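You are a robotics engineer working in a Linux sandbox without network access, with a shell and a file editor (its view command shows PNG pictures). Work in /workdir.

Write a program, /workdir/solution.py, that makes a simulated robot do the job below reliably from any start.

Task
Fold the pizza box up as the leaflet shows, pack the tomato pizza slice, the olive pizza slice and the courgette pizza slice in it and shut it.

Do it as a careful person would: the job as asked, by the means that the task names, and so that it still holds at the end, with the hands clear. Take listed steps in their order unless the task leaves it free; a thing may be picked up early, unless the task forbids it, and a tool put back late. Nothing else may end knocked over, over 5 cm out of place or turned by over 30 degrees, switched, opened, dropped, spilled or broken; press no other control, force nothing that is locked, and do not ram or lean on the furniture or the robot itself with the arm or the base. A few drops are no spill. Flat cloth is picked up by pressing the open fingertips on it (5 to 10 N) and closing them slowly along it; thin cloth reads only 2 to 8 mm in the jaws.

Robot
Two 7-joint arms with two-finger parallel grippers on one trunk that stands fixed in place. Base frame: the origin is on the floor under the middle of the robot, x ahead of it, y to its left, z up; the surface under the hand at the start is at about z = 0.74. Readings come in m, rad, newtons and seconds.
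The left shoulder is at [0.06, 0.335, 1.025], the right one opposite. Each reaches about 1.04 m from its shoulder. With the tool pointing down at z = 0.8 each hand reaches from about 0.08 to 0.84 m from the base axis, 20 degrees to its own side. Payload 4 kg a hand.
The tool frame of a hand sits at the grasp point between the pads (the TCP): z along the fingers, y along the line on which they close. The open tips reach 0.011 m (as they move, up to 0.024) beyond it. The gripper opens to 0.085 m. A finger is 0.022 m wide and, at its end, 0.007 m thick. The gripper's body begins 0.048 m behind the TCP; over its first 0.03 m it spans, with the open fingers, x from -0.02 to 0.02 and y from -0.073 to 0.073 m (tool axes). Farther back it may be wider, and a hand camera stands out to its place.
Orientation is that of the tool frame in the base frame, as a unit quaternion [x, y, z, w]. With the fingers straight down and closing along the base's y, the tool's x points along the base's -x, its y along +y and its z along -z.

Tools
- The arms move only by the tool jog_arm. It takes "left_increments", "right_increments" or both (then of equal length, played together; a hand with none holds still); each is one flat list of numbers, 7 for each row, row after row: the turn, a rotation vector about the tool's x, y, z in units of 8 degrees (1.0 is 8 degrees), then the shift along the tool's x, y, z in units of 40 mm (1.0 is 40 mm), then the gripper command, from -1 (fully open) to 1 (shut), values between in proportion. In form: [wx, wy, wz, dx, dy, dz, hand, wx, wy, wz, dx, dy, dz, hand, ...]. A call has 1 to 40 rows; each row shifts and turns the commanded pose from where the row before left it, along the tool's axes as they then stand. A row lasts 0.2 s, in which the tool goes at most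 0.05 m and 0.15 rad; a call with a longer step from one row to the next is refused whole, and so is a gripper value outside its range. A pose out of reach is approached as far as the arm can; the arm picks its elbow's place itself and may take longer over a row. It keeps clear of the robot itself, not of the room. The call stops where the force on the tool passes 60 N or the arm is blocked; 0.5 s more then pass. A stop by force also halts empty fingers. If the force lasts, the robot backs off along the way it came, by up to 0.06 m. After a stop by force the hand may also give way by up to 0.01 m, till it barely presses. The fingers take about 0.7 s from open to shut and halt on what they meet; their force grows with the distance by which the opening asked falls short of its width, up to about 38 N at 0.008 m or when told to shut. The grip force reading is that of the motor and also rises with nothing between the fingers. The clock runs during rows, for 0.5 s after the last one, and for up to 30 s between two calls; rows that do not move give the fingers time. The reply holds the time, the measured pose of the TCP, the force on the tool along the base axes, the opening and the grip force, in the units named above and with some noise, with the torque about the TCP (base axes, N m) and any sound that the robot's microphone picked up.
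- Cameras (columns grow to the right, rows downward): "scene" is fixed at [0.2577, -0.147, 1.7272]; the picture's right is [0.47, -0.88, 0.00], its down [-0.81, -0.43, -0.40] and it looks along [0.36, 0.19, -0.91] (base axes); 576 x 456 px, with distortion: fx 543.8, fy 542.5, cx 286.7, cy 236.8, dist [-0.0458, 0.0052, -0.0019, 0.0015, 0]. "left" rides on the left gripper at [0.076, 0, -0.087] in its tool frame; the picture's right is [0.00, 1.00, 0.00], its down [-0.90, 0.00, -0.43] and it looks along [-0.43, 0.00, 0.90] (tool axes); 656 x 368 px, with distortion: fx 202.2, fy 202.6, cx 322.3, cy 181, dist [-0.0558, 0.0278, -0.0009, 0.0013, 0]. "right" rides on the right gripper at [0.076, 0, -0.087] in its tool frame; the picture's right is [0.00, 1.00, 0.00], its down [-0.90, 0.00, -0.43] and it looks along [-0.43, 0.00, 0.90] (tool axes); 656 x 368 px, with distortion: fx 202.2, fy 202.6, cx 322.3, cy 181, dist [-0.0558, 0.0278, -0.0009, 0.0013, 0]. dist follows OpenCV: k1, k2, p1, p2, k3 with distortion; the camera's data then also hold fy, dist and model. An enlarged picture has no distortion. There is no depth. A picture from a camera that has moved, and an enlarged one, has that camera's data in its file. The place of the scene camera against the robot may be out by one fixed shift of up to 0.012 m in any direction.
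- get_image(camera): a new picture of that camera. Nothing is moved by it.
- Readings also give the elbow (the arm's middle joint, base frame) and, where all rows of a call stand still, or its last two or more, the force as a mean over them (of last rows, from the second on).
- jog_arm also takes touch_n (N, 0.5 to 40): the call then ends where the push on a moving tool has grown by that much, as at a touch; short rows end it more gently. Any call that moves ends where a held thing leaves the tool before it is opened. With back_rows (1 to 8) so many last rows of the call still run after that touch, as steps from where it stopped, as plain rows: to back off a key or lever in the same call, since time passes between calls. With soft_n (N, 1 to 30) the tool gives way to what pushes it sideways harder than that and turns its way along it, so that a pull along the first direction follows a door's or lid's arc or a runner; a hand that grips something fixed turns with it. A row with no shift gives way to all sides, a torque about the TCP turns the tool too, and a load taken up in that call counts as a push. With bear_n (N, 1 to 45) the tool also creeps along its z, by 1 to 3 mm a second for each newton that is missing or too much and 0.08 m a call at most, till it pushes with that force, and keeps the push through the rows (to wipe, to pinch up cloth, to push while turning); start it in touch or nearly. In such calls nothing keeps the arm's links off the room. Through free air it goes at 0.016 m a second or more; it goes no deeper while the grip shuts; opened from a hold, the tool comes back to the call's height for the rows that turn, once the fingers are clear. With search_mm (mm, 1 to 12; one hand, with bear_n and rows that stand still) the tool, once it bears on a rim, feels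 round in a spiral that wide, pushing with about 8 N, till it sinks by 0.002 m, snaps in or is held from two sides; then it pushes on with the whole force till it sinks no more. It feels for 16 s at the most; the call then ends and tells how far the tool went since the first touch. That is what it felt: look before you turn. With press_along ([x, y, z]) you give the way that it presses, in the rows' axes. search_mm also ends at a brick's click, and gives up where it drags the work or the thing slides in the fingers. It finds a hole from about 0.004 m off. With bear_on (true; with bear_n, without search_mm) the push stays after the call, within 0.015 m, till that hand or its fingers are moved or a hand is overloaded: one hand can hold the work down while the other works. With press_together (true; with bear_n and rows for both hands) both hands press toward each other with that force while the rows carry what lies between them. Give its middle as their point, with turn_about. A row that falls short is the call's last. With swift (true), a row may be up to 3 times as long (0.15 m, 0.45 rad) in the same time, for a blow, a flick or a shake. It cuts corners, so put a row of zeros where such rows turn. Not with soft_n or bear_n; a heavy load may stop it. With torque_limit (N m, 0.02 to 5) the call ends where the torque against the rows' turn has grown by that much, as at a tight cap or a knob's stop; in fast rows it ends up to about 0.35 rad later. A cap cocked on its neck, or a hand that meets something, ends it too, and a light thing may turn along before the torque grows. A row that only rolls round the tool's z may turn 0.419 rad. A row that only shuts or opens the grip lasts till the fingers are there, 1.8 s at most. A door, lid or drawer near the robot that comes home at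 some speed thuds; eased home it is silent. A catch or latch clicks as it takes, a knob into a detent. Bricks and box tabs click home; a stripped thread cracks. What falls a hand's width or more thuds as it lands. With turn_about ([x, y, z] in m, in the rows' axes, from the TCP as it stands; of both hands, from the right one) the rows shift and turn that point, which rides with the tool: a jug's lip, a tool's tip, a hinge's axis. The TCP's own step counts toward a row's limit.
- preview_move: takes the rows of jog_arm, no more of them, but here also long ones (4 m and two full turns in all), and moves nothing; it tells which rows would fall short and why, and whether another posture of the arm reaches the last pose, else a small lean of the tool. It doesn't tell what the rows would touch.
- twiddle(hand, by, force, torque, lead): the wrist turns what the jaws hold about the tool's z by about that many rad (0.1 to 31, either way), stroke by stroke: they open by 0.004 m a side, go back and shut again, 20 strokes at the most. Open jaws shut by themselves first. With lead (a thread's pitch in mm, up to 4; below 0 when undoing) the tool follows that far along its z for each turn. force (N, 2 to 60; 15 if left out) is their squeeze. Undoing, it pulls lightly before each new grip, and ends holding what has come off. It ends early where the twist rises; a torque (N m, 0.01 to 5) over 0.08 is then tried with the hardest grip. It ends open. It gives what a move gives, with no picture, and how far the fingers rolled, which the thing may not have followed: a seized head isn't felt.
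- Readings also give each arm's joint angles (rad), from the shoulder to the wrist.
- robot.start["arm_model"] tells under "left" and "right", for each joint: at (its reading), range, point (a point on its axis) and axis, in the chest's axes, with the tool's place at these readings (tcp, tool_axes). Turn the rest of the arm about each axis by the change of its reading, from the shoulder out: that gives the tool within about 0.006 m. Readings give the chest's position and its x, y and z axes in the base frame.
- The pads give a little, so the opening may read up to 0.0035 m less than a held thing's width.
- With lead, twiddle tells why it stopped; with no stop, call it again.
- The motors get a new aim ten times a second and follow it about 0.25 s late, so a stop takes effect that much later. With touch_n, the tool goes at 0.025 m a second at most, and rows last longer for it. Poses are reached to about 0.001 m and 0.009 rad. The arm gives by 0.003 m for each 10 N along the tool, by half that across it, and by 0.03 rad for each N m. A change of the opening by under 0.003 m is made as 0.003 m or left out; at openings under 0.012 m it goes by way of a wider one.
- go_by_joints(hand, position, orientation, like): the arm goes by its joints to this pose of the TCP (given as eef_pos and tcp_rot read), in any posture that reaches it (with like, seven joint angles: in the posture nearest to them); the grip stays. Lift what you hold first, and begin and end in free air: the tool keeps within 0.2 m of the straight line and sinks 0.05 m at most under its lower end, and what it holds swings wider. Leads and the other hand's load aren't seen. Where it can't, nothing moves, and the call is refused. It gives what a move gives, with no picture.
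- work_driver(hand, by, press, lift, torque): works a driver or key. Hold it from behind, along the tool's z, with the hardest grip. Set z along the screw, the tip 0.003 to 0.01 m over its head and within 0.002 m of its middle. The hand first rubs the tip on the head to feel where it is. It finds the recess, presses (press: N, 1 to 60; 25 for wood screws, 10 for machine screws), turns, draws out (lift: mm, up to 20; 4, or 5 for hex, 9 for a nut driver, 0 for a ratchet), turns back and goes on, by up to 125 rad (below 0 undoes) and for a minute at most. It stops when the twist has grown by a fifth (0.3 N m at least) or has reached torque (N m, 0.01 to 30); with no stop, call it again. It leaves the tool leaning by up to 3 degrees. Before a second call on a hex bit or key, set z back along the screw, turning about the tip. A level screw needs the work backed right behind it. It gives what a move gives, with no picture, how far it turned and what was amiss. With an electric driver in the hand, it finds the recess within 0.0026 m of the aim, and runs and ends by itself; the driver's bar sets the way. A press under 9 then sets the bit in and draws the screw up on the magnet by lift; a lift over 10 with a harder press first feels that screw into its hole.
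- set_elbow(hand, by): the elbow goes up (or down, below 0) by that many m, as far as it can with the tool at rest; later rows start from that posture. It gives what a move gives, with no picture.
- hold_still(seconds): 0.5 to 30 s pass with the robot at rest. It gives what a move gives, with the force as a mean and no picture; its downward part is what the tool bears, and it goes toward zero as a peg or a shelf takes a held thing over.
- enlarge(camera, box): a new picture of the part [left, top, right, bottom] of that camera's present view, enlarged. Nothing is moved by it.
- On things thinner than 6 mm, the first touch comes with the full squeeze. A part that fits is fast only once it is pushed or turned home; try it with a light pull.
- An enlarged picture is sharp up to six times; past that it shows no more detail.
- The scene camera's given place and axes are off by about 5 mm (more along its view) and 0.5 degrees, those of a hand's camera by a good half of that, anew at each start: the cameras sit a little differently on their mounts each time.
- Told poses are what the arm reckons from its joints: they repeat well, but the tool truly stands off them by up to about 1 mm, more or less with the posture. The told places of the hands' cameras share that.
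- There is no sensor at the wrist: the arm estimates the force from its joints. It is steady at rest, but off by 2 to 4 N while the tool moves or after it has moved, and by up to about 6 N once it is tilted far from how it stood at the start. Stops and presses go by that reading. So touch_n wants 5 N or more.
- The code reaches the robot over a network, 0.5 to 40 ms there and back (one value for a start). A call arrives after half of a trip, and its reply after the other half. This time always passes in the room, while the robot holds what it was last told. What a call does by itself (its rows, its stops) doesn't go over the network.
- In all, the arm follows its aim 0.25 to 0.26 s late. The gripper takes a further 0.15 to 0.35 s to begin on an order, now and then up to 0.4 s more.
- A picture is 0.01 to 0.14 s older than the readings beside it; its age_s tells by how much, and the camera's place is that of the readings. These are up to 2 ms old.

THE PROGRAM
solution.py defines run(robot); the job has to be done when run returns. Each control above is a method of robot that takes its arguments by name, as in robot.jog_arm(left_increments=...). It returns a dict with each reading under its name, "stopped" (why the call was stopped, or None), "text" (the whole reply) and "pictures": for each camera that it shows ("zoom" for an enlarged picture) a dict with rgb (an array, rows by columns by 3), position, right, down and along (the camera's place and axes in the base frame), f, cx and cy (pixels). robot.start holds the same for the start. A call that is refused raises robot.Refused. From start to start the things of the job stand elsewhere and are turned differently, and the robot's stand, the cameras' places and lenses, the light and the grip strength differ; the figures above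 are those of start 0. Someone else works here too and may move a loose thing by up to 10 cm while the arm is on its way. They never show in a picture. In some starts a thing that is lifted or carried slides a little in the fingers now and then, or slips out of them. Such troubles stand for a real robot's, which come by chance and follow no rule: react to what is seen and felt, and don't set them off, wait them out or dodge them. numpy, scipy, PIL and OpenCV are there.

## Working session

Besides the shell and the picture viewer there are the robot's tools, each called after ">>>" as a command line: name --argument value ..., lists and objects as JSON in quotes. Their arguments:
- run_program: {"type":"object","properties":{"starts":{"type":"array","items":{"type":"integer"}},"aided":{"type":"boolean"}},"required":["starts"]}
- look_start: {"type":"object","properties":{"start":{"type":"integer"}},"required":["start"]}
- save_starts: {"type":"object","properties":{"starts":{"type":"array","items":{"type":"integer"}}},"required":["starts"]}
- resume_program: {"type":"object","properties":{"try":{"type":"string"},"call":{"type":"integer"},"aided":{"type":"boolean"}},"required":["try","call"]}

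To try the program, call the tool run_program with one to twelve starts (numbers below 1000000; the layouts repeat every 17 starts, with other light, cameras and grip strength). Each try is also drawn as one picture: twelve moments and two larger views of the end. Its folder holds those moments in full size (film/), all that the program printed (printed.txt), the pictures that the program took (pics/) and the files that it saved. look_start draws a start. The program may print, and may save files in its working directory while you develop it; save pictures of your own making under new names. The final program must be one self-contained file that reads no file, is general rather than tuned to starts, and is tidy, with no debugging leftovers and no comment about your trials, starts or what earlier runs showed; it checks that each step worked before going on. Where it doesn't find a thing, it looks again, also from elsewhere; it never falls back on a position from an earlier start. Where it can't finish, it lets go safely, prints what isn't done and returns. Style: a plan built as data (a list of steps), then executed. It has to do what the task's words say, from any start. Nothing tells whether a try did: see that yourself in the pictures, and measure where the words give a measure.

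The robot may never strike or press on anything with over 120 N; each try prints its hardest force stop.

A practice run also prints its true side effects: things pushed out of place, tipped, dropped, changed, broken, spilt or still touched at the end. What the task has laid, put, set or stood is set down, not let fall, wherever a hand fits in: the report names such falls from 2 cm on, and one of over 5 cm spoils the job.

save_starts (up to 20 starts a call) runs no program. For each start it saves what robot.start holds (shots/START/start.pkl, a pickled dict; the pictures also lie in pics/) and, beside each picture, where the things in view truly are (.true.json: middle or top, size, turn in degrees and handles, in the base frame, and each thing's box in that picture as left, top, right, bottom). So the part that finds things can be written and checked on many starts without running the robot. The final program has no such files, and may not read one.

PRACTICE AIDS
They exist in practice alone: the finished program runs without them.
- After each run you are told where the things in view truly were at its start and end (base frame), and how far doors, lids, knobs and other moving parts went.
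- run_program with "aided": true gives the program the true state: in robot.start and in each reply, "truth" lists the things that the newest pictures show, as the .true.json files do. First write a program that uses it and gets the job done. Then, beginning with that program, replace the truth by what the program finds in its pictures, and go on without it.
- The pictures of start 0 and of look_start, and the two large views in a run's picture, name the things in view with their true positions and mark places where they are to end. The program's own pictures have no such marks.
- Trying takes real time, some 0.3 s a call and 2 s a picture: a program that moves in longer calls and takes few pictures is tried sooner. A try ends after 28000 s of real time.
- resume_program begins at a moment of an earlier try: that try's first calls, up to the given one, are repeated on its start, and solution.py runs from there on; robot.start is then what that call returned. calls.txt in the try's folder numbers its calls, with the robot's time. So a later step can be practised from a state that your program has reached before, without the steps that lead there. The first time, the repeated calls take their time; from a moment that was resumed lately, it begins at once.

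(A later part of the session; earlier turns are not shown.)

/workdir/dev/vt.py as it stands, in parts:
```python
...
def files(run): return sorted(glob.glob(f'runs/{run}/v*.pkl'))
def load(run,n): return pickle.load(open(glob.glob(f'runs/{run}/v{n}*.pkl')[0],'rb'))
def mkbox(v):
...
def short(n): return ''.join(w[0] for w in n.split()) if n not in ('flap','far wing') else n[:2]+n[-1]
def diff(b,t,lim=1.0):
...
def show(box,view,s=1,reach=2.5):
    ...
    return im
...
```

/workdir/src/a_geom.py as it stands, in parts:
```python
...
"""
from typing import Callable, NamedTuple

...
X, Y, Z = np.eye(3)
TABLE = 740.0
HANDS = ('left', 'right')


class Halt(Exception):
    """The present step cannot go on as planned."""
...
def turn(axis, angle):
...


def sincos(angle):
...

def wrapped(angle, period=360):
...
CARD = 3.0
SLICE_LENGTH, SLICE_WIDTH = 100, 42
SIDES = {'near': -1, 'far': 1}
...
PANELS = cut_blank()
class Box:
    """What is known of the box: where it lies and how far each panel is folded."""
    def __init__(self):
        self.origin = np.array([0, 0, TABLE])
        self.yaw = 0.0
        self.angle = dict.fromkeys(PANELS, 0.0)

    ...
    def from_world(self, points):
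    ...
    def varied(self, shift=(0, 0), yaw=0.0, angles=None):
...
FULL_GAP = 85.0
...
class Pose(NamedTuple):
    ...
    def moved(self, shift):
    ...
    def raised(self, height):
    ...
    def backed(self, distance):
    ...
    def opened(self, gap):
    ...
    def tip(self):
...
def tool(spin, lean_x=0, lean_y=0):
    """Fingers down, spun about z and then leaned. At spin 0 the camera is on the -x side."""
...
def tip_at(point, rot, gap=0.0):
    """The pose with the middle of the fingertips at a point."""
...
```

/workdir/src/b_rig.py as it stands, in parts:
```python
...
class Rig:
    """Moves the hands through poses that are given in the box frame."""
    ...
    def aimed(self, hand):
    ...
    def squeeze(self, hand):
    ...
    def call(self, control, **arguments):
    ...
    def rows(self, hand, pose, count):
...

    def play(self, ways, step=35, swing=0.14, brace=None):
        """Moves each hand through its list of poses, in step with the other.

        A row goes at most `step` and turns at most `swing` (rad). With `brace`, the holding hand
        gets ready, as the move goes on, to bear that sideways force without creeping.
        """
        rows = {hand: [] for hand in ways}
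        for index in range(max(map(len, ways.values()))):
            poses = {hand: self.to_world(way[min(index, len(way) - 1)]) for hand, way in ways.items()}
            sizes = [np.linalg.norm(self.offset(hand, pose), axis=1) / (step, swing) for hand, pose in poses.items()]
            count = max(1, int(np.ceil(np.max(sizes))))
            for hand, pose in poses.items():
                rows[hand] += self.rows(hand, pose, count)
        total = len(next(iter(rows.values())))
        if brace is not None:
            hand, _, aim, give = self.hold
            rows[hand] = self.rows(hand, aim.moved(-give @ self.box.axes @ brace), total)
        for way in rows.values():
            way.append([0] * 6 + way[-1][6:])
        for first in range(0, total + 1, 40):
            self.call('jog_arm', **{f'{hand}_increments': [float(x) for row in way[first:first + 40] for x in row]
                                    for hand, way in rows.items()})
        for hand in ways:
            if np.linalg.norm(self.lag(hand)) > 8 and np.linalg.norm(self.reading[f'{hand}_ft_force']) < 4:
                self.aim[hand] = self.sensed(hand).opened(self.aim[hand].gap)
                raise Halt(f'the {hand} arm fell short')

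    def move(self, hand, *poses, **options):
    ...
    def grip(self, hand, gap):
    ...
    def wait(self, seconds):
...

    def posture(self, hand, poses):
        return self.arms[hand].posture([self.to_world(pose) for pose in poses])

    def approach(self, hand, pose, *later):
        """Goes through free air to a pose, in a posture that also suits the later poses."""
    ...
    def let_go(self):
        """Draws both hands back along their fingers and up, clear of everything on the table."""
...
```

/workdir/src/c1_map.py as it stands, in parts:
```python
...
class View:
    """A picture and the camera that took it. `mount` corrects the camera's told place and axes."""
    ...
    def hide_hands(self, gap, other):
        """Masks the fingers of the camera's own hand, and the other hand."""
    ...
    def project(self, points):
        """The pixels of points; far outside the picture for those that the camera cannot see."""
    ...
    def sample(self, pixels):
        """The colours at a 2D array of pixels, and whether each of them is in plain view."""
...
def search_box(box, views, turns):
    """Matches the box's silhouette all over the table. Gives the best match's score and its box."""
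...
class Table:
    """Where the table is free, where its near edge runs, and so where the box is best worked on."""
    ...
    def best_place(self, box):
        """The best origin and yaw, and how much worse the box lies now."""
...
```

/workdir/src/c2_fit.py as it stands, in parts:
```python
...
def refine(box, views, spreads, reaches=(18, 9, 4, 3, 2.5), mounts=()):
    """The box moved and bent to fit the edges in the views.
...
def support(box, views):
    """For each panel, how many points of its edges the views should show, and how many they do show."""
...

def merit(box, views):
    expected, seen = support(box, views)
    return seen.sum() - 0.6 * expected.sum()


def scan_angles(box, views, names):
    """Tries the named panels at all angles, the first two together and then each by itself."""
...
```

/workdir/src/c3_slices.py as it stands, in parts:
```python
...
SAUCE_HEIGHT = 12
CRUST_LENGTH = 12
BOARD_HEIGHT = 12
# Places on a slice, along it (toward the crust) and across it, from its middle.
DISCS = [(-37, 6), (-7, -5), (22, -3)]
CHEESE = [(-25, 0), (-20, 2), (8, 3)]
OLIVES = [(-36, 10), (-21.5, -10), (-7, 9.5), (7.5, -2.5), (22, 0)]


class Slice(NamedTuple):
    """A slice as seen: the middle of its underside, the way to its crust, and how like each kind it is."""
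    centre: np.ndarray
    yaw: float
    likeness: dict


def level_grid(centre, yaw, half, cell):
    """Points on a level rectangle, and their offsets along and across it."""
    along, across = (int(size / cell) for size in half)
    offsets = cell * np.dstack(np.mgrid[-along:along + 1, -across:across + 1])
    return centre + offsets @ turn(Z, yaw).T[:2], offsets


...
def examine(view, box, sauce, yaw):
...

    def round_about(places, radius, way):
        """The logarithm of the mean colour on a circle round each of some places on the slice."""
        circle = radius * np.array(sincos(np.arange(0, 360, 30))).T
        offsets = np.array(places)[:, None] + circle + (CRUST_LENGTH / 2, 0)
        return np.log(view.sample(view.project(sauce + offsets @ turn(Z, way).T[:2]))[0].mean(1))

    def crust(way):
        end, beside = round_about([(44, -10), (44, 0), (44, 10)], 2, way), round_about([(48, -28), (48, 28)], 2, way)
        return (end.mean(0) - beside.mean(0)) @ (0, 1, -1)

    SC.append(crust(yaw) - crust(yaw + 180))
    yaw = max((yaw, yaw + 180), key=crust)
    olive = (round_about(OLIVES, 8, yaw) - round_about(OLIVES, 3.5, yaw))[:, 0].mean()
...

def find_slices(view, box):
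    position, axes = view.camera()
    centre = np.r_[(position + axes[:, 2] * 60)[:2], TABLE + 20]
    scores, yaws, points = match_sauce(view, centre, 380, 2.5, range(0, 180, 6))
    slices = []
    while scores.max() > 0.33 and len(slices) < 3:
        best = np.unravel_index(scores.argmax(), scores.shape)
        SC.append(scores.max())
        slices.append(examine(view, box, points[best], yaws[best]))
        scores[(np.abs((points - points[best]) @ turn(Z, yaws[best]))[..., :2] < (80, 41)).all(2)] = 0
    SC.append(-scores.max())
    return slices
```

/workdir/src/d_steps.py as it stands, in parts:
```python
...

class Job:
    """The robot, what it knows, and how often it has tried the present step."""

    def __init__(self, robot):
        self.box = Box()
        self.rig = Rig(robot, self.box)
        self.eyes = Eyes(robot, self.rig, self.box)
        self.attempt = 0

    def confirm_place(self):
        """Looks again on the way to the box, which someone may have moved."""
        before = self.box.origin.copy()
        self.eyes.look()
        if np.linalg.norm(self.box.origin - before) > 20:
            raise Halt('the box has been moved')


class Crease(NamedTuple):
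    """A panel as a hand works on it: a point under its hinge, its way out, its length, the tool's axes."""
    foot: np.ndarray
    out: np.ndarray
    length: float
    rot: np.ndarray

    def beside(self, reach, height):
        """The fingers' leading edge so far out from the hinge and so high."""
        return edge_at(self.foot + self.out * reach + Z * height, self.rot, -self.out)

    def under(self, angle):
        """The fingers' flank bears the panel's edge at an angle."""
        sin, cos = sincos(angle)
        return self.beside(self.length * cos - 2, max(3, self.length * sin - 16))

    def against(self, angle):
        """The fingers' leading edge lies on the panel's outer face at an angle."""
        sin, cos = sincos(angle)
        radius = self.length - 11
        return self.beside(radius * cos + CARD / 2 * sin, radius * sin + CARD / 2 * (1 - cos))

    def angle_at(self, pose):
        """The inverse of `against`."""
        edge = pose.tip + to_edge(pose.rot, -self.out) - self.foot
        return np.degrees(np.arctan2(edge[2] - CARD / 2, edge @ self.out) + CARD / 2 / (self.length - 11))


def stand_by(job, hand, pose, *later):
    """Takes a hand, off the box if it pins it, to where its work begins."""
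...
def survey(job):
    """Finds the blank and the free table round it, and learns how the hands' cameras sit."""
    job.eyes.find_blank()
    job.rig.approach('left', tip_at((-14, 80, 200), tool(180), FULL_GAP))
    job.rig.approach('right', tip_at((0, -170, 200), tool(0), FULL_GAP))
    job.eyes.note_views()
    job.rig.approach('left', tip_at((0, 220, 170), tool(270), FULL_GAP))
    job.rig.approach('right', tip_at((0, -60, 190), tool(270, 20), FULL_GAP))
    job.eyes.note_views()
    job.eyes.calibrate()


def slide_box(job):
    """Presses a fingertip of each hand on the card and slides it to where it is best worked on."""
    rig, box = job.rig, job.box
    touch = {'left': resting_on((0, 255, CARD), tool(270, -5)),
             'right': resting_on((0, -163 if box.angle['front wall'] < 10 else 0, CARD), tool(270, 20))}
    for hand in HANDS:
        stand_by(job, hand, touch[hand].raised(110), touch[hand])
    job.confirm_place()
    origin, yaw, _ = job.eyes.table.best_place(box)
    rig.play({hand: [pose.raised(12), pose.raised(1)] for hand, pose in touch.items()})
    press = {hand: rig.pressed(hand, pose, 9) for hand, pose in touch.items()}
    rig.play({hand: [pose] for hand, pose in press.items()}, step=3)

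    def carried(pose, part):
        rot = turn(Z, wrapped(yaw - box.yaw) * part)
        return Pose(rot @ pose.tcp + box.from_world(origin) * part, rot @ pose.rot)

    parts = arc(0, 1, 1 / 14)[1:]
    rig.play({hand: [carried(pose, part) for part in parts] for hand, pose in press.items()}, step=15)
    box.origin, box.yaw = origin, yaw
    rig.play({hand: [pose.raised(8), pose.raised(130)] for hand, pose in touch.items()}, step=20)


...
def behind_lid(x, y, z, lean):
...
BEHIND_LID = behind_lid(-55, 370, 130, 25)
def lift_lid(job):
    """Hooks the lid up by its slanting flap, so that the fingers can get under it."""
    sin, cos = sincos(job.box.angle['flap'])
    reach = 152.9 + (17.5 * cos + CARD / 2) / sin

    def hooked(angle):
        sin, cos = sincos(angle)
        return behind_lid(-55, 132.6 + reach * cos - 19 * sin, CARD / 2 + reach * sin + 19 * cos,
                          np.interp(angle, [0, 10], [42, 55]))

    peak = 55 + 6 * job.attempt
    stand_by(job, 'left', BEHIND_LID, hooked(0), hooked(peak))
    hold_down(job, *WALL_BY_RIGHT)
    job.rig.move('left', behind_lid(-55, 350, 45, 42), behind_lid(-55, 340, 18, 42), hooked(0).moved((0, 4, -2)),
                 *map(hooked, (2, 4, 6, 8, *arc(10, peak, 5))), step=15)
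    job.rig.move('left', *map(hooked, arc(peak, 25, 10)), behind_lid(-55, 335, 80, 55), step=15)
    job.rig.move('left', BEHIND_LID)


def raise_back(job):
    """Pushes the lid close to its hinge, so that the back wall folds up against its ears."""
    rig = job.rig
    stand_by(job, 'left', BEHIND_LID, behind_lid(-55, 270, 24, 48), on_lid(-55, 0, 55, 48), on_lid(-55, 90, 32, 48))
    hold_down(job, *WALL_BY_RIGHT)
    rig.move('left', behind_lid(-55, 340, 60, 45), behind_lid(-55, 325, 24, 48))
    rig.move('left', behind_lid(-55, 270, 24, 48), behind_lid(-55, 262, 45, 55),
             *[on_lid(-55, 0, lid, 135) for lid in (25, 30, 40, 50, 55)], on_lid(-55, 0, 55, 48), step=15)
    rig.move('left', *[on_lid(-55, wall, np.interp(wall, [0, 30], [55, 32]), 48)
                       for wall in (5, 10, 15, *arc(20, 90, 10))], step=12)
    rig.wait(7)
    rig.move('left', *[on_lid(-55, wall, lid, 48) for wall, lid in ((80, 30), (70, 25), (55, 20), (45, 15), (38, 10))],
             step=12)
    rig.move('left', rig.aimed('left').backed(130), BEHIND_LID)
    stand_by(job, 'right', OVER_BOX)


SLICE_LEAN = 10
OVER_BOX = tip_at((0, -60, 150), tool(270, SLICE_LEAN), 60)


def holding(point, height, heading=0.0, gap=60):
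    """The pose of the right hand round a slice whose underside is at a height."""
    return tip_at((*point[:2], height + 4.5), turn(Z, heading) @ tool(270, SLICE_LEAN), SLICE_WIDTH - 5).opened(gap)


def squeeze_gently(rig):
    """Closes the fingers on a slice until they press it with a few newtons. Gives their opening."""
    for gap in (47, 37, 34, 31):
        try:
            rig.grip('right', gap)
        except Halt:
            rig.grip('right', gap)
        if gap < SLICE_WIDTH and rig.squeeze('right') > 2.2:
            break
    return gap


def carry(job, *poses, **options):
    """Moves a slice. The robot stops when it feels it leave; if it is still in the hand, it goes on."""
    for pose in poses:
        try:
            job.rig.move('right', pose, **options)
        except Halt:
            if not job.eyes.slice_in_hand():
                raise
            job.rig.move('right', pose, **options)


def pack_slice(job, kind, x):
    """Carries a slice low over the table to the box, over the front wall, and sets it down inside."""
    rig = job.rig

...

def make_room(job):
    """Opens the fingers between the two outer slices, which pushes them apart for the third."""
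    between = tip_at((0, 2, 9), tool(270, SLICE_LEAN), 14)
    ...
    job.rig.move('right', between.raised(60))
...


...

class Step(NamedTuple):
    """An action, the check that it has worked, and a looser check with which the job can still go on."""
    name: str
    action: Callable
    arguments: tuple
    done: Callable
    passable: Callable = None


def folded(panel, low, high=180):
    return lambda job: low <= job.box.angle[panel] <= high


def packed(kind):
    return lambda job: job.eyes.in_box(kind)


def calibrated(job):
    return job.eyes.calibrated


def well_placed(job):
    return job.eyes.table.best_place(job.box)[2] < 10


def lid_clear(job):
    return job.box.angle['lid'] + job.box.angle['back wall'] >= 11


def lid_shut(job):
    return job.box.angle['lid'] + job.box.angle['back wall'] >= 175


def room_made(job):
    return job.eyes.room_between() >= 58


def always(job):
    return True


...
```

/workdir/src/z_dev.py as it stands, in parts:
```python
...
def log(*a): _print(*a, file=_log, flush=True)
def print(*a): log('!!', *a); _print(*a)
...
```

```bash
cd /workdir; python3 - <<'E'
p='src/c3_slices.py'; s=open(p).read()
a=s.index('CRUST_LENGTH = 12'); b=s.index('def level_grid')
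s=s[:a]+'''BOARD_HEIGHT = 12
# Places of the toppings, along and across a slice, from the middle of its sauce.
DISCS = [(-31, 6), (-1, -5), (28, -3)]
CHEESE = [(-19, 0), (-14, 2), (14, 3)]
OLIVES = [(-30, 10), (-15.5, -10), (-1, 9.5), (13.5, -2.5), (28, 0)]


class Slice(NamedTuple):
    """A slice as seen: its underside below the sauce's middle, its long axis, and how like each kind it is."""
    centre: np.ndarray
    yaw: float
    likeness: dict


'''+s[b:]
a=s.index('    def round_about'); b=s.index('def find_slices')
s=s[:a]+'''    def round_about(places, radius, way):
        """The logarithm of the mean colour on circles round some places on the slice."""
        offsets = np.array(places)[:, None] + radius * np.array(sincos(np.arange(0, 360, 30))).T
        return np.log(view.sample(view.project(sauce + offsets @ turn(Z, way).T[:2]))[0].mean((0, 1)))

    ways = (yaw, yaw + 180)
    olive = max(round_about(OLIVES, 8, way)[0] - round_about(OLIVES, 3.5, way)[0] for way in ways)
    orange = min((round_about(DISCS, 4, way) - round_about(CHEESE, 2, way)) @ (1, -1, 0) for way in ways)
    return Slice(sauce - Z * SAUCE_HEIGHT, yaw, {'tomato': orange - olive, 'olive': olive, 'courgette': -orange - olive})


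'''+s[b:]
s=s.replace("        SC.append(scores.max())\n","").replace("    SC.append(-scores.max())\n","").replace("> 0.33 and","> 0.35 and")
open(p,'w').write(s)
E
cat > src/c4_eyes.py <<'E'
# ---------------------------------------------------------------- keeping track

class Eyes:
    """Keeps what is known of the box, the table and the slices in step with what the cameras show."""

    def __init__(self, robot, rig, box):
        self.robot, self.rig, self.box = robot, rig, box
        self.mounts = {hand: np.zeros(6) for hand in HANDS}
        self.table = None
        self.latest = []
        self.loose = []

    def picture(self, camera):
        return self.robot.get_image(camera=camera)['pictures'][camera]

    def view(self, hand):
        other = self.rig.sensed('left' if hand == 'right' else 'right')
        return View(self.picture(hand), self.mounts[hand]).hide_hands(self.rig.sensed(hand).gap, other)

    def views(self):
        return [self.view(hand) for hand in HANDS]

    def adopt(self, box):
        self.box.origin, self.box.yaw = box.origin, box.yaw
        self.box.angle.update(box.angle)

    def find_blank(self):
        """Finds the blank roughly, anywhere on the table. Gives the hands' views."""
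        views = self.views()
        score, box = search_box(self.box, [*views, View(self.picture('scene'), np.zeros(6))], range(-60, 61, 3))
        if score < 0.2:
            raise Halt('the blank is not in view')
        self.adopt(box)
        return views

    def calibrate(self, far_views, views):
        """Fits the blank and the cameras' mounts to close views, and maps the table."""
        _, box = search_box(self.box, views, range(-30, 31, 3))
        box = refine(box, views, {}, (25, 18, 9, 4, 3, 2.5), list(self.mounts.values()))
        if min(share_seen(box, [view]) for view in views) < 0.6:
            for mount in self.mounts.values():
                mount[:] = 0
            raise Halt('the views of the blank do not agree')
        self.adopt(box)
        self.table = Table(box, views + far_views)
        self.loose = max((self.loose_in(view) for view in views + far_views), key=len)

    def look(self, bends=None):
        """Finds the box anew, and tells whether that has worked.

        `bends` names the panels that have been worked on, with the angles at which they should now rest.
        """
        bends, views = bends or {}, self.views()
        spreads = {PANELS[name].parent: 4 for name in bends if 'ear' in name} | dict.fromkeys(bends, 8)
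        seeds = [self.box.varied(angles=bends), self.box] if bends else [self.box]

        def best_of(*boxes):
            return max(boxes, key=lambda option: merit(option, views))

        def fitted(starts):
            return best_of(*[refine(start, views, free) for start in starts for free in [spreads, {}][not bends:]])

        box = fitted(seeds)
        if share_seen(box, views) < 0.62:
            box = best_of(box, fitted([search_box(seed, views, range(-36, 37, 3))[1] for seed in seeds]))
        if any(share_seen(box, views, name) < 0.6 for name in bends):
            box = best_of(box, refine(scan_angles(box, views, list(bends)), views, spreads, (4, 3, 2.5)))
        if share_seen(box, views) < 0.55 or support(box, views)[1].sum() < 80:
            return False
        self.adopt(box)
        self.latest = views
        return True

    def inside(self, piece):
        return (np.abs(self.box.from_world(piece.centre)[:2]) < 90).all()

    def loose_in(self, view):
        """The slices that a view shows outside the box; those in it may seem to lie just beyond its walls."""
        return [piece for piece in find_slices(view, self.box)
                if (np.abs(self.box.from_world(piece.centre)[:2]) > 105).any()]

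    def packed(self):
        """The slices in the box, at the right hand's latest look at it."""
        return [piece for piece in find_slices(self.latest[1], self.box) if self.inside(piece)]
E
python3 - <<'E'
p='/workdir/src/c2_fit.py'; s=open(p).read()
s=s.replace('''def merit(box, views):''','''def share_seen(box, views, name=None):
    """The share of the box's edges in view, or of one panel's, that the views bear out."""
    expected, seen = (counts[list(PANELS).index(name)] if name else counts.sum() for counts in support(box, views))
    return (seen + 3.5) / (expected + 5)


def merit(box, views):''')
open(p,'w').write(s)

p='/workdir/src/a_geom.py'; s=open(p).read()
s=s.replace("self.origin = np.array([0, 0, TABLE])","self.origin = np.array([*MIDDLE, TABLE])").replace("TABLE = 740.0\n","TABLE = 740.0\nMIDDLE = (550.0, 100.0)  # of the part of the table that both hands reach\n")
s=s.replace("SLICE_LENGTH, SLICE_WIDTH = 100, 42","SLICE_WIDTH = 42")
open(p,'w').write(s)

p='/workdir/src/b_rig.py'; s=open(p).read()
s=s.replace("def play(self, ways, step=35, swing=0.14, brace=None):","def play(self, ways, step=35, swing=0.14, brace=None, **options):")
s=s.replace("""            self.call('jog_arm', **{f'{hand}_increments': [float(x) for row in way[first:first + 40] for x in row]
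                                    for hand, way in rows.items()})""","""            increments = {f'{hand}_increments': np.ravel(way[first:first + 40]).tolist() for hand, way in rows.items()}
            self.call('jog_arm', **increments, **options)""")
s=s.replace('''    def posture(self, hand, poses):
        return self.arms''','''    def within_reach(self, hand, pose):
        """A pose from which to look, drawn in toward the shoulder if the arm would have to stretch for it."""
        out = (pose.tcp - self.box.from_world(self.arms[hand].shoulder)) * (1, 1, 0)
        return pose.moved(-out * max(0, 1 - 660 / np.linalg.norm(out)))

    def posture(self, hand, poses):
        return self.arms''')
open(p,'w').write(s)

p='/workdir/src/d_steps.py'; s=open(p).read()
a=s.index('class Job:'); b=s.index('class Crease')
s=s[:a]+'''SLICE_LEAN = 10
OVER_BOX = tip_at((0, -60, 150), tool(270, SLICE_LEAN), 60)
OVER_LID = tip_at((-20, 280, 250), tool(180))


class Job:
    """The robot, what it knows, and how often it has tried the present step."""

    def __init__(self, robot):
        self.box = Box()
        self.rig = Rig(robot, self.box)
        self.eyes = Eyes(robot, self.rig, self.box)
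        self.attempt = 0

    def look_from(self, hand, pose):
        self.rig.approach(hand, self.rig.within_reach(hand, pose))

    def confirm_place(self):
        """Looks again on the way to the box, which someone may have moved."""
        before = self.box.origin.copy()
        if not self.eyes.look() or np.linalg.norm(self.box.origin - before) > 20:
            raise Halt('the box is not where it was')

    def recover(self, bends):
        """Lets go, and looks for the box from above and then from higher up."""
        self.rig.let_go()
        for left, right in ((OVER_LID, OVER_BOX), (OVER_LID.moved((0, -80, 80)), OVER_BOX.moved((0, -40, 90)))):
            for hand, pose in zip(HANDS, (left, right)):
                with suppress(Halt):
                    self.look_from(hand, pose)
            if self.eyes.look(bends):
                return


'''+s[b:]
a=s.index('    job.eyes.find_blank()'); b=s.index('def slide_box')
s=s[:a]+'''    far_views, views = job.eyes.find_blank(), []
    for left, right in ((tip_at((-14, 80, 200), tool(180), FULL_GAP), tip_at((0, -170, 200), tool(0), FULL_GAP)),
                        (tip_at((0, 220, 170), tool(270), FULL_GAP), tip_at((0, -60, 190), tool(270, 20), FULL_GAP))):
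        job.look_from('left', left)
        job.look_from('right', right)
        views += job.eyes.views()
    job.eyes.calibrate(far_views, views)


'''+s[b:]
s=s.replace('''behind_lid(-55, 335, 80, 55), step=15)
    job.rig.move('left', BEHIND_LID)''','''behind_lid(-55, 335, 80, 55), step=15)
    job.rig.move('left', BEHIND_LID, OVER_LID)''')
s=s.replace("rig.move('left', rig.aimed('left').backed(130), BEHIND_LID)","rig.move('left', rig.aimed('left').backed(130), BEHIND_LID, OVER_LID)")
a=s.index("SLICE_LEAN = 10",s.index('def raise_back')); b=s.index('def make_room')
s=s[:a]+'''SLOTS = {'tomato': 43, 'olive': -43, 'courgette': 0}
SEARCH_PLACES = [(560, -200), (700, -200), (480, -330), (640, -400), (420, -100)]


def holding(point, height, heading=0.0, gap=60):
    """The pose of the right hand round a slice whose underside is at a height."""
    return tip_at((*point[:2], height + 4.5), turn(Z, heading) @ tool(270, SLICE_LEAN), SLICE_WIDTH - 5).opened(gap)


def lie_of(job, piece):
    """A slice's centre in the box frame, and its turn away from the box's y."""
    return job.box.from_world(piece.centre), wrapped(piece.yaw - job.box.yaw - 90, 180)


def in_slot(job, piece, kind):
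    (x, y, _), heading = lie_of(job, piece)
    return abs(x - 1.2 * SLOTS[kind]) < 16 and abs(y - 2) < 11 and abs(heading) < 12


def spot_slice(job, kind):
    """The slice to pack next: one that lies askew in the box, or else the loose one that is most like its kind."""
    eyes = job.eyes
    earlier = list(SLOTS)[:list(SLOTS).index(kind)]
    for piece in eyes.packed():
        if not any(in_slot(job, piece, other) for other in earlier):
            return piece
    for x, y in SEARCH_PLACES:
        if eyes.loose:
            break
        with suppress(Halt):
            job.look_from('right', job.rig.from_world(tip_at((x, y, TABLE + 190), tool(270), 60)))
            eyes.loose = eyes.loose_in(eyes.view('right'))
    if not eyes.loose:
        raise Halt(f'the {kind} slice is not to be seen')
    return max(eyes.loose, key=lambda piece: piece.likeness[kind])


def hover_over_slice(job, kind):
    """Goes over the slice, and follows it until a look from there finds it below. Gives its centre and heading."""
    rig, eyes, piece = job.rig, job.eyes, spot_slice(job, kind)

    def way(heading):
        return [holding(centre, 110, heading), holding(centre, 10, heading), holding(centre, 40, heading / 2),
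                holding((SLOTS[kind], 2), 70)]

    for look in range(4):
        centre, heading = lie_of(job, piece)
        heading = max((heading, heading - np.copysign(180, heading)),
                      key=lambda option: rig.posture('right', way(option))[0] - abs(option) / 900)
        stand_by(job, 'right', *way(heading))
        view = eyes.view('right')
        seen = find_slices(view, job.box) if eyes.inside(piece) else eyes.loose_in(view)
        if look == 0 and not eyes.inside(piece):
            piece = max(seen, key=lambda other: other.likeness[kind], default=piece)
        if not seen:
            break
        piece = min(seen, key=lambda other, place=piece.centre: np.linalg.norm(other.centre - place))
        now, turned = lie_of(job, piece)
        if np.linalg.norm(now - centre) < 20:
            eyes.loose = [other for other in seen if other is not piece and not eyes.inside(other)]
            return now, heading + wrapped(turned - heading, 180)
    eyes.loose = []
    raise Halt(f'the {kind} slice is not where it was')


def slice_in_hand(rig):
    return rig.squeeze('right') > 1.2 and rig.sensed('right').gap > max(rig.aim['right'].gap + 0.4, 28)


def squeeze_gently(rig):
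    """Closes the fingers on a slice until they press it with a few newtons. Gives their opening."""
    for gap in (47, 35, 32):
        with suppress(Halt):
            rig.grip('right', gap)
        if gap < SLICE_WIDTH:
            rig.wait(0.5)
            if rig.squeeze('right') > 2.6:
                return gap
    raise Halt('the fingers find no slice')


def carry(rig, *poses, **options):
    """Moves a slice. The robot stops when it feels it slip; if it is still in the hand, it goes on."""
    for pose in poses:
        try:
            rig.move('right', pose, **options)
        except Halt:
            if slice_in_hand(rig):
                rig.move('right', pose, **options)
        if not slice_in_hand(rig):
            raise Halt('the slice has slipped out of the fingers')


def set_down(rig):
    """Lowers a slice onto whatever is below it."""
    pose = rig.aimed('right')
    with suppress(Halt):
        rig.move('right', pose.raised(5 - pose.tip[2]), step=5, touch_n=7)


def pack_slice(job, kind):
    """Carries a slice low over the table to the box, over the front wall, and sets it down inside."""
    rig, x = job.rig, SLOTS[kind]
    centre, heading = hover_over_slice(job, kind)
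    inside = (np.abs(centre[:2]) < 90).all()
    wide = 50 if inside else 60
    rig.move('right', holding(centre, centre[2] + 55, heading, wide))
    rig.move('right', holding(centre, centre[2], heading, wide), step=15)
    gap = squeeze_gently(rig)
    try:
        carry(rig, holding(centre, 26 if inside else 40, heading, gap), step=10)
        if not inside:
            carry(rig, holding((x, -160), 40, 0, gap), step=20, swing=0.1)
            carry(rig, holding((x, -150), 66, 0, gap), holding((x, 2), 66, 0, gap), step=25)
        carry(rig, holding((x, 2), 22, 0, gap), step=20, swing=0.1)
        rig.move('right', holding((x, 2), CARD + 0.5, 0, gap), step=5)
    except Halt:
        if slice_in_hand(rig):
            set_down(rig)
        job.eyes.loose = []
        raise
    rig.grip('right', 44)
    rig.move('right', holding((x, 2), 60, gap=44), step=15)
    rig.move('right', OVER_BOX)


'''+s[b:]
a=s.index('class Step(NamedTuple)')
s=s[:a]+'''class Step(NamedTuple):
    """An action, the check that it has worked, and a looser check with which the job can still go on.

    `bends` holds the angles at which the panels that it folds should come to rest.
    """
    name: str
    action: Callable
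    arguments: tuple
    bends: dict
    done: Callable
    passable: Callable = None


def folded(panel, low, high=180):
    return lambda job: low <= job.box.angle[panel] <= high


def packed(kind):
    return lambda job: any(in_slot(job, piece, kind) for piece in job.eyes.packed())


def holds(count):
    return lambda job: len(job.eyes.packed()) >= count


def table_mapped(job):
    return job.eyes.table is not None


def well_placed(job):
    return job.eyes.table.best_place(job.box)[2] < 10


def front_locked(job):
    return job.box.angle['front wall'] >= 82 and job.box.angle['wall top'] >= 75


def lid_clear(job):
    return job.box.angle['lid'] + job.box.angle['back wall'] >= 11


def lid_shut(job):
    return job.box.angle['lid'] + job.box.angle['back wall'] >= 173


def room_made(job):
    return all(abs(lie_of(job, piece)[0][0]) >= 50 for piece in job.eyes.packed())


def always(job):
    return True


PLAN = [
    Step('find the blank', survey, (), {}, table_mapped),
    Step('slide the blank within easy reach', slide_box, (), {}, well_placed, always),
    *[Step(f'fold the {side} side up', fold_side, (side,),
           {f'{side} side': 93, f'{side} front ear': -40, f'{side} back ear': -40},
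           folded(f'{side} side', 87), folded(f'{side} side', 80))
      for side in SIDES],
    *[Step(f'fold the {side} {end} ear in', fold_ear, (side, end), {f'{side} {end} ear': 88},
           folded(f'{side} {end} ear', 79), folded(f'{side} {end} ear', 65))
      for side, end in (('far', 'back'), ('near', 'back'), ('near', 'front'), ('far', 'front'))],
    *[Step(f'set the {side} side upright', true_side, (side,), {f'{side} side': 91},
           folded(f'{side} side', 88.5, 93.5), always)
      for side in SIDES],
    Step('crease the inner wall', crease_inner_wall, (), {'inner wall': 31}, folded('inner wall', 23)),
    Step('fold the front wall up, roll the inner wall over and lock it', lock_front, (),
         {'front wall': 89.5, 'wall top': 93.5, 'inner wall': 86}, front_locked),
    Step('slide the lid within easy reach', slide_box, (), {}, well_placed, always),
    *[Step(f'fold the {side} wing up', fold_wing, (side,), {f'{side} wing': 94},
           folded(f'{side} wing', 88), folded(f'{side} wing', 82))
      for side in SIDES],
    Step('fold the flap up', fold_flap, (), {'flap': 54}, folded('flap', 42)),
    Step('lift the lid off the table', lift_lid, (), {'lid': 15}, lid_clear),
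    Step('fold the back wall up', raise_back, (), {'back wall': 43, 'lid': 18}, folded('back wall', 28)),
    Step('pack the tomato slice', pack_slice, ('tomato',), {}, packed('tomato'), holds(1)),
    Step('pack the olive slice', pack_slice, ('olive',), {}, packed('olive'), holds(2)),
    Step('make room for the third slice', make_room, (), {}, room_made, always),
    Step('pack the courgette slice', pack_slice, ('courgette',), {}, packed('courgette'), holds(3)),
    Step('shut the lid', shut_lid, (), {'back wall': 88, 'lid': 93, 'flap': 87}, lid_shut),
]
TRIES = 3
HALTS = 5


def perform(job, step):
    """Acts and looks until the step's check holds. Tells whether the job can go on."""
    job.attempt = halts = 0
    while not step.done(job):
        if job.attempt == TRIES or halts == HALTS:
            return bool(step.passable and step.passable(job))
        try:
            step.action(job, *step.arguments)
            job.attempt += 1
            if not job.eyes.look(step.bends):
                raise Halt('the box is not seen well enough from here')
        except Halt as halt:
            print(f'{step.name}: {halt}')
            halts += 1
            job.recover(step.bends)
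    return True


def run(robot):
    job = Job(robot)
    for index, step in enumerate(PLAN):
        if not perform(job, step):
            print('Not done:', '; '.join(left.name for left in PLAN[index:]))
            break
    job.rig.let_go()
'''
open(p,'w').write(s)
p='/workdir/src/a_geom.py'; s=open(p).read()
s=s.replace("from typing import","from contextlib import suppress\nfrom typing import")
open(p,'w').write(s)
E
cat > dev/replay.py <<'E'
"""replay.py RUN... : real Eyes on saved views"""
exec(open('/workdir/dev/vt.py').read())
import re
V=os.environ.get('V')
class Fake:
    def get_image(s,camera): return dict(pictures=s.d['pictures'])
    def sensed(s,h): return sensed(s.d['reading'],h)
for run in sys.argv[1:]:
    F=Fake(); b=Box(); E=Eyes(F,F,b); fs=files(run); ds=[pickle.load(open(f,'rb')) for f in fs]
    views=[]
    for d in [d for d in ds if d['tag']=='survey'][:2]: F.d=d; views+=E.views()
    t=mkbox(d['truth']); b.origin=t.origin+(5,5,0); b.yaw=t.yaw+2; t0=time.time(); E.calibrate([],views); print(run,diff(b,t),len(E.loose),'edge',E.table.edge,f'{time.time()-t0:.1f}s')
    heads=[(int(a),int(c)) for a,c in re.findall(r'== (\d+) .*call (\d+)',open(f'runs/{run}/log.txt').read())]+[(99,ds[-1]['n'])]
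    errs=[]
    for d in ds:
        n=d['n']; F.d=d
        if d['tag']!='look': continue
        k=max(i for i,(s,c) in enumerate(heads[:-1]) if c<n); step=heads[k][0]; post=heads[k+1][1]==n
        t=mkbox(d['truth']); exp=PLAN[step].bends if post else {}
        if step in (1,12): b.origin,b.yaw=d['belief']['origin'].copy(),d['belief']['yaw']
        if os.environ.get('KICK'): b.origin=b.origin+np.r_[np.random.uniform(-70,70,2),0]; b.yaw+=np.random.uniform(-15,15)
        t0=time.time(); ok=E.look(exp); t0=time.time()-t0; vs=E.views()
        e,s=support(b,vs); errs.append([*t.from_world(b.origin)[:2],b.yaw-t.yaw])
        if V or not ok or abs(np.array(errs[-1])).max()>2.5: print(n,step,'' if ok else 'LOST',f'{t0:.1f}s {e.sum():.0f}:{s.sum()/e.sum():.2f}',*[f'{short(k)}{e[i]:.0f}:{s[i]/max(e[i],1):.2f}' for i,k in enumerate(PANELS) if k in exp],'|',diff(b,t,1.5))
        if not ok or abs(np.array(errs[-1])).max()>6: E.adopt(t)
    errs=np.array(errs); print(run,'mean',errs.mean(0).round(2).tolist(),'sd',errs.std(0).round(2).tolist(),'max',np.abs(errs).max(0).round(2).tolist())
E
V=1 python3 dev/replay.py 057_start9;  python3 dev/replay.py 057_start2 051_start0
```

```text
057_start9 +0.6,-0.2,+0.09  3 edge 348.0 2.0s
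13 0  0.1s 284:0.97 | +0.3,-0.3,+0.02 
20 1  0.1s 257:0.97 | +0.2,-1.0,+0.46 
27 1  0.1s 271:0.97 | +0.8,-0.9,+0.20 
32 2  0.1s 412:0.96 | +0.4,+0.1,+0.06 
37 2  0.1s 321:0.95 | +0.7,-0.8,-0.07 
52 2  0.4s 504:0.92 ns110:0.89 nfe34:0.75 nbe58:0.94 | +0.8,-0.5,+0.06 
68 3  0.4s 637:0.88 fs115:0.85 ffe32:0.81 fbe34:0.86 | +0.8,-0.2,-0.20 
77 4  0.4s 620:0.89 fbe44:0.89 | +1.0,-0.8,-0.10 
86 5  0.4s 628:0.89 nbe45:0.85 | +1.3,-0.5,-0.05 nbe-2.9
93 6  0.1s 612:0.88 | +0.3,+0.2,+0.07 nbe-2.8
98 6  0.1s 538:0.88 | +0.3,+0.2,+0.05 nbe-2.8
106 6  0.4s 534:0.89 nfe46:0.94 | -0.1,+0.6,-0.04 nbe-2.8
115 7  0.4s 551:0.89 ffe46:0.90 | -0.1,+0.6,-0.08 nbe-2.8 ffe+2.1
123 8  0.4s 554:0.92 ns110:0.91 | +0.3,+0.9,-0.04 nbe-2.8 ffe+2.1
131 9  0.4s 554:0.86 fs110:0.82 | +0.4,+0.7,-0.04 nbe-2.8 ffe+2.1
140 10  0.4s 376:0.80 iw68:0.74 | +1.2,+1.0,-0.12 iw+1.9 nbe-2.8 ffe+2.1
168 11  0.4s 940:0.80 fw122:0.96 wt90:0.80 iw53:0.60 | +0.7,+1.2,+0.31 fw-2.6 nfe-2.6 nbe-2.7 fs+1.7 ffe-1.6
173 12  0.1s 328:0.84 | +0.9,-1.0,+0.24 fw-2.6 nfe-2.6 nbe-2.7 fs+1.7 ffe-1.6
180 12  0.1s 368:0.84 | +0.7,-0.6,-0.26 fw-2.6 nfe-2.6 nbe-2.7 fs+1.7 ffe-1.6
185 13  0.1s 260:0.93 | +1.5,-0.2,+0.05 fw-2.6 nfe-2.6 nbe-2.7 fs+1.7 ffe-1.6
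190 13  0.1s 252:0.91 | +2.2,-0.7,+0.25 fw-2.6 nfe-2.6 nbe-2.7 fs+1.7 ffe-1.6
204 13  0.4s 310:0.94 nw76:0.93 | +0.2,-0.5,-0.39 fw-2.6 nfe-2.6 nbe-2.7 fs+1.7 ffe-1.6
211 14  0.1s 358:0.86 | +1.0,-0.3,-0.06 fw-2.6 nfe-2.6 nbe-2.7 fs+1.7 ffe-1.6
216 14  0.1s 322:0.87 | +1.2,-0.6,-0.05 fw-2.6 nfe-2.6 nbe-2.7 fs+1.7 ffe-1.6
230 14  0.4s 388:0.85 fag94:0.86 | +0.8,-0.6,-0.15 fw-2.6 nfe-2.6 nbe-2.6 fs+1.7 ffe-1.6
243 15  0.4s 315:0.73 flp118:0.74 | +1.5,-1.0,+0.10 fw-2.6 flp-3.6 nfe-2.6 nbe-2.6 fs+1.7 ffe-1.6
250 16  0.1s 663:0.78 | -1.3,+0.2,-0.52 fw-2.6 flp-3.6 nfe-2.6 nbe-2.6 fs+1.7 ffe-1.6
255 16  0.1s 507:0.82 | -1.0,-0.2,-0.29 fw-2.6 flp-3.6 nfe-2.6 nbe-2.6 fs+1.7 ffe-1.6
261 16  0.4s 390:0.83 l38:0.78 | -1.1,-0.2,-0.10 fw-2.6 flp-3.7 nfe-2.6 nbe-2.6 fs+1.7 ffe-1.6
275 17  3.7s 323:0.70 bw34:0.44 l0:0.00 | +0.9,+2.8,-0.19 fw-2.6 l-18.2 flp-3.9 nfe-2.6 nbe-2.9 fs+1.7 ffe-1.6
301 18  0.1s 326:0.71 | +0.9,+3.5,-0.16 fw-2.6 l-18.2 flp-3.9 nfe-2.6 nbe-2.8 fs+1.9 ffe-1.6
327 19  0.1s 325:0.69 | +1.0,+3.3,+0.10 fw-2.6 l-18.1 flp-3.9 nfe-2.6 nbe-2.8 fs+1.9 ffe-1.6
337 20  0.1s 326:0.72 | +1.2,+3.1,+0.22 fw-2.6 l-17.9 flp-3.9 nfe-2.6 nbe-2.8 fs+1.9 ffe-1.6
363 21  0.1s 326:0.73 | +1.0,+3.1,+0.13 fw-2.6 l-17.9 flp-3.9 nfe-2.6 nbe-2.8 fs+1.9 ffe-1.6
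369 22 LOST 0.6s 713:0.49 | +1.0,+3.1,+0.13 fw-2.6 l-17.9 flp-3.9 nfe-2.6 nbe-2.8 fs+1.9 ffe-1.6
386 22  5.0s 729:0.84 bw85:0.81 l98:0.90 flp35:0.48 | +0.4,+0.3,+0.03 flp+41.4
057_start9 mean [0.61, 0.39, -0.01] sd [0.7, 1.36, 0.19] max [2.23, 3.46, 0.52]
057_start2 +1.0,+0.3,+0.16  2 edge 352.0 1.9s
345 21 LOST 0.6s 19:0.41 | +1.8,+0.8,+0.39 l-16.7 flp-3.0 nfe-2.7 fs+2.3 ffe-2.1
363 21 LOST 0.5s 18:0.38 | +0.0,+0.0,+0.00 
057_start2 mean [1.04, 0.37, 0.09] sd [0.7, 0.57, 0.18] max [2.26, 1.89, 0.49]
051_start0 -0.5,-0.9,+0.14  2 edge 400.0 1.8s
188 11 LOST 0.6s 413:0.41 | -1.7,-0.8,-0.19 fw-50.4 wt-50.9 iw-27.6 fs+3.2
220 11  0.6s 662:0.61 | -0.6,-10.5,+0.14 fw+16.8 ns+7.1 nfe+12.0 ffe+2.2
259 11  0.1s 946:0.66 | -0.9,+2.5,-0.07 fw+14.9 iw-13.7 ns-2.5 nfe-11.8 fs-1.6
269 11 LOST 0.6s 420:0.60 | +1.0,+1.4,+0.07 fw+14.9 iw-13.7 ns-2.5 nfe-11.7 fs-1.6
051_start0 mean [-0.54, -0.89, 0.1] sd [0.63, 1.88, 0.25] max [1.76, 10.52, 0.77]
```

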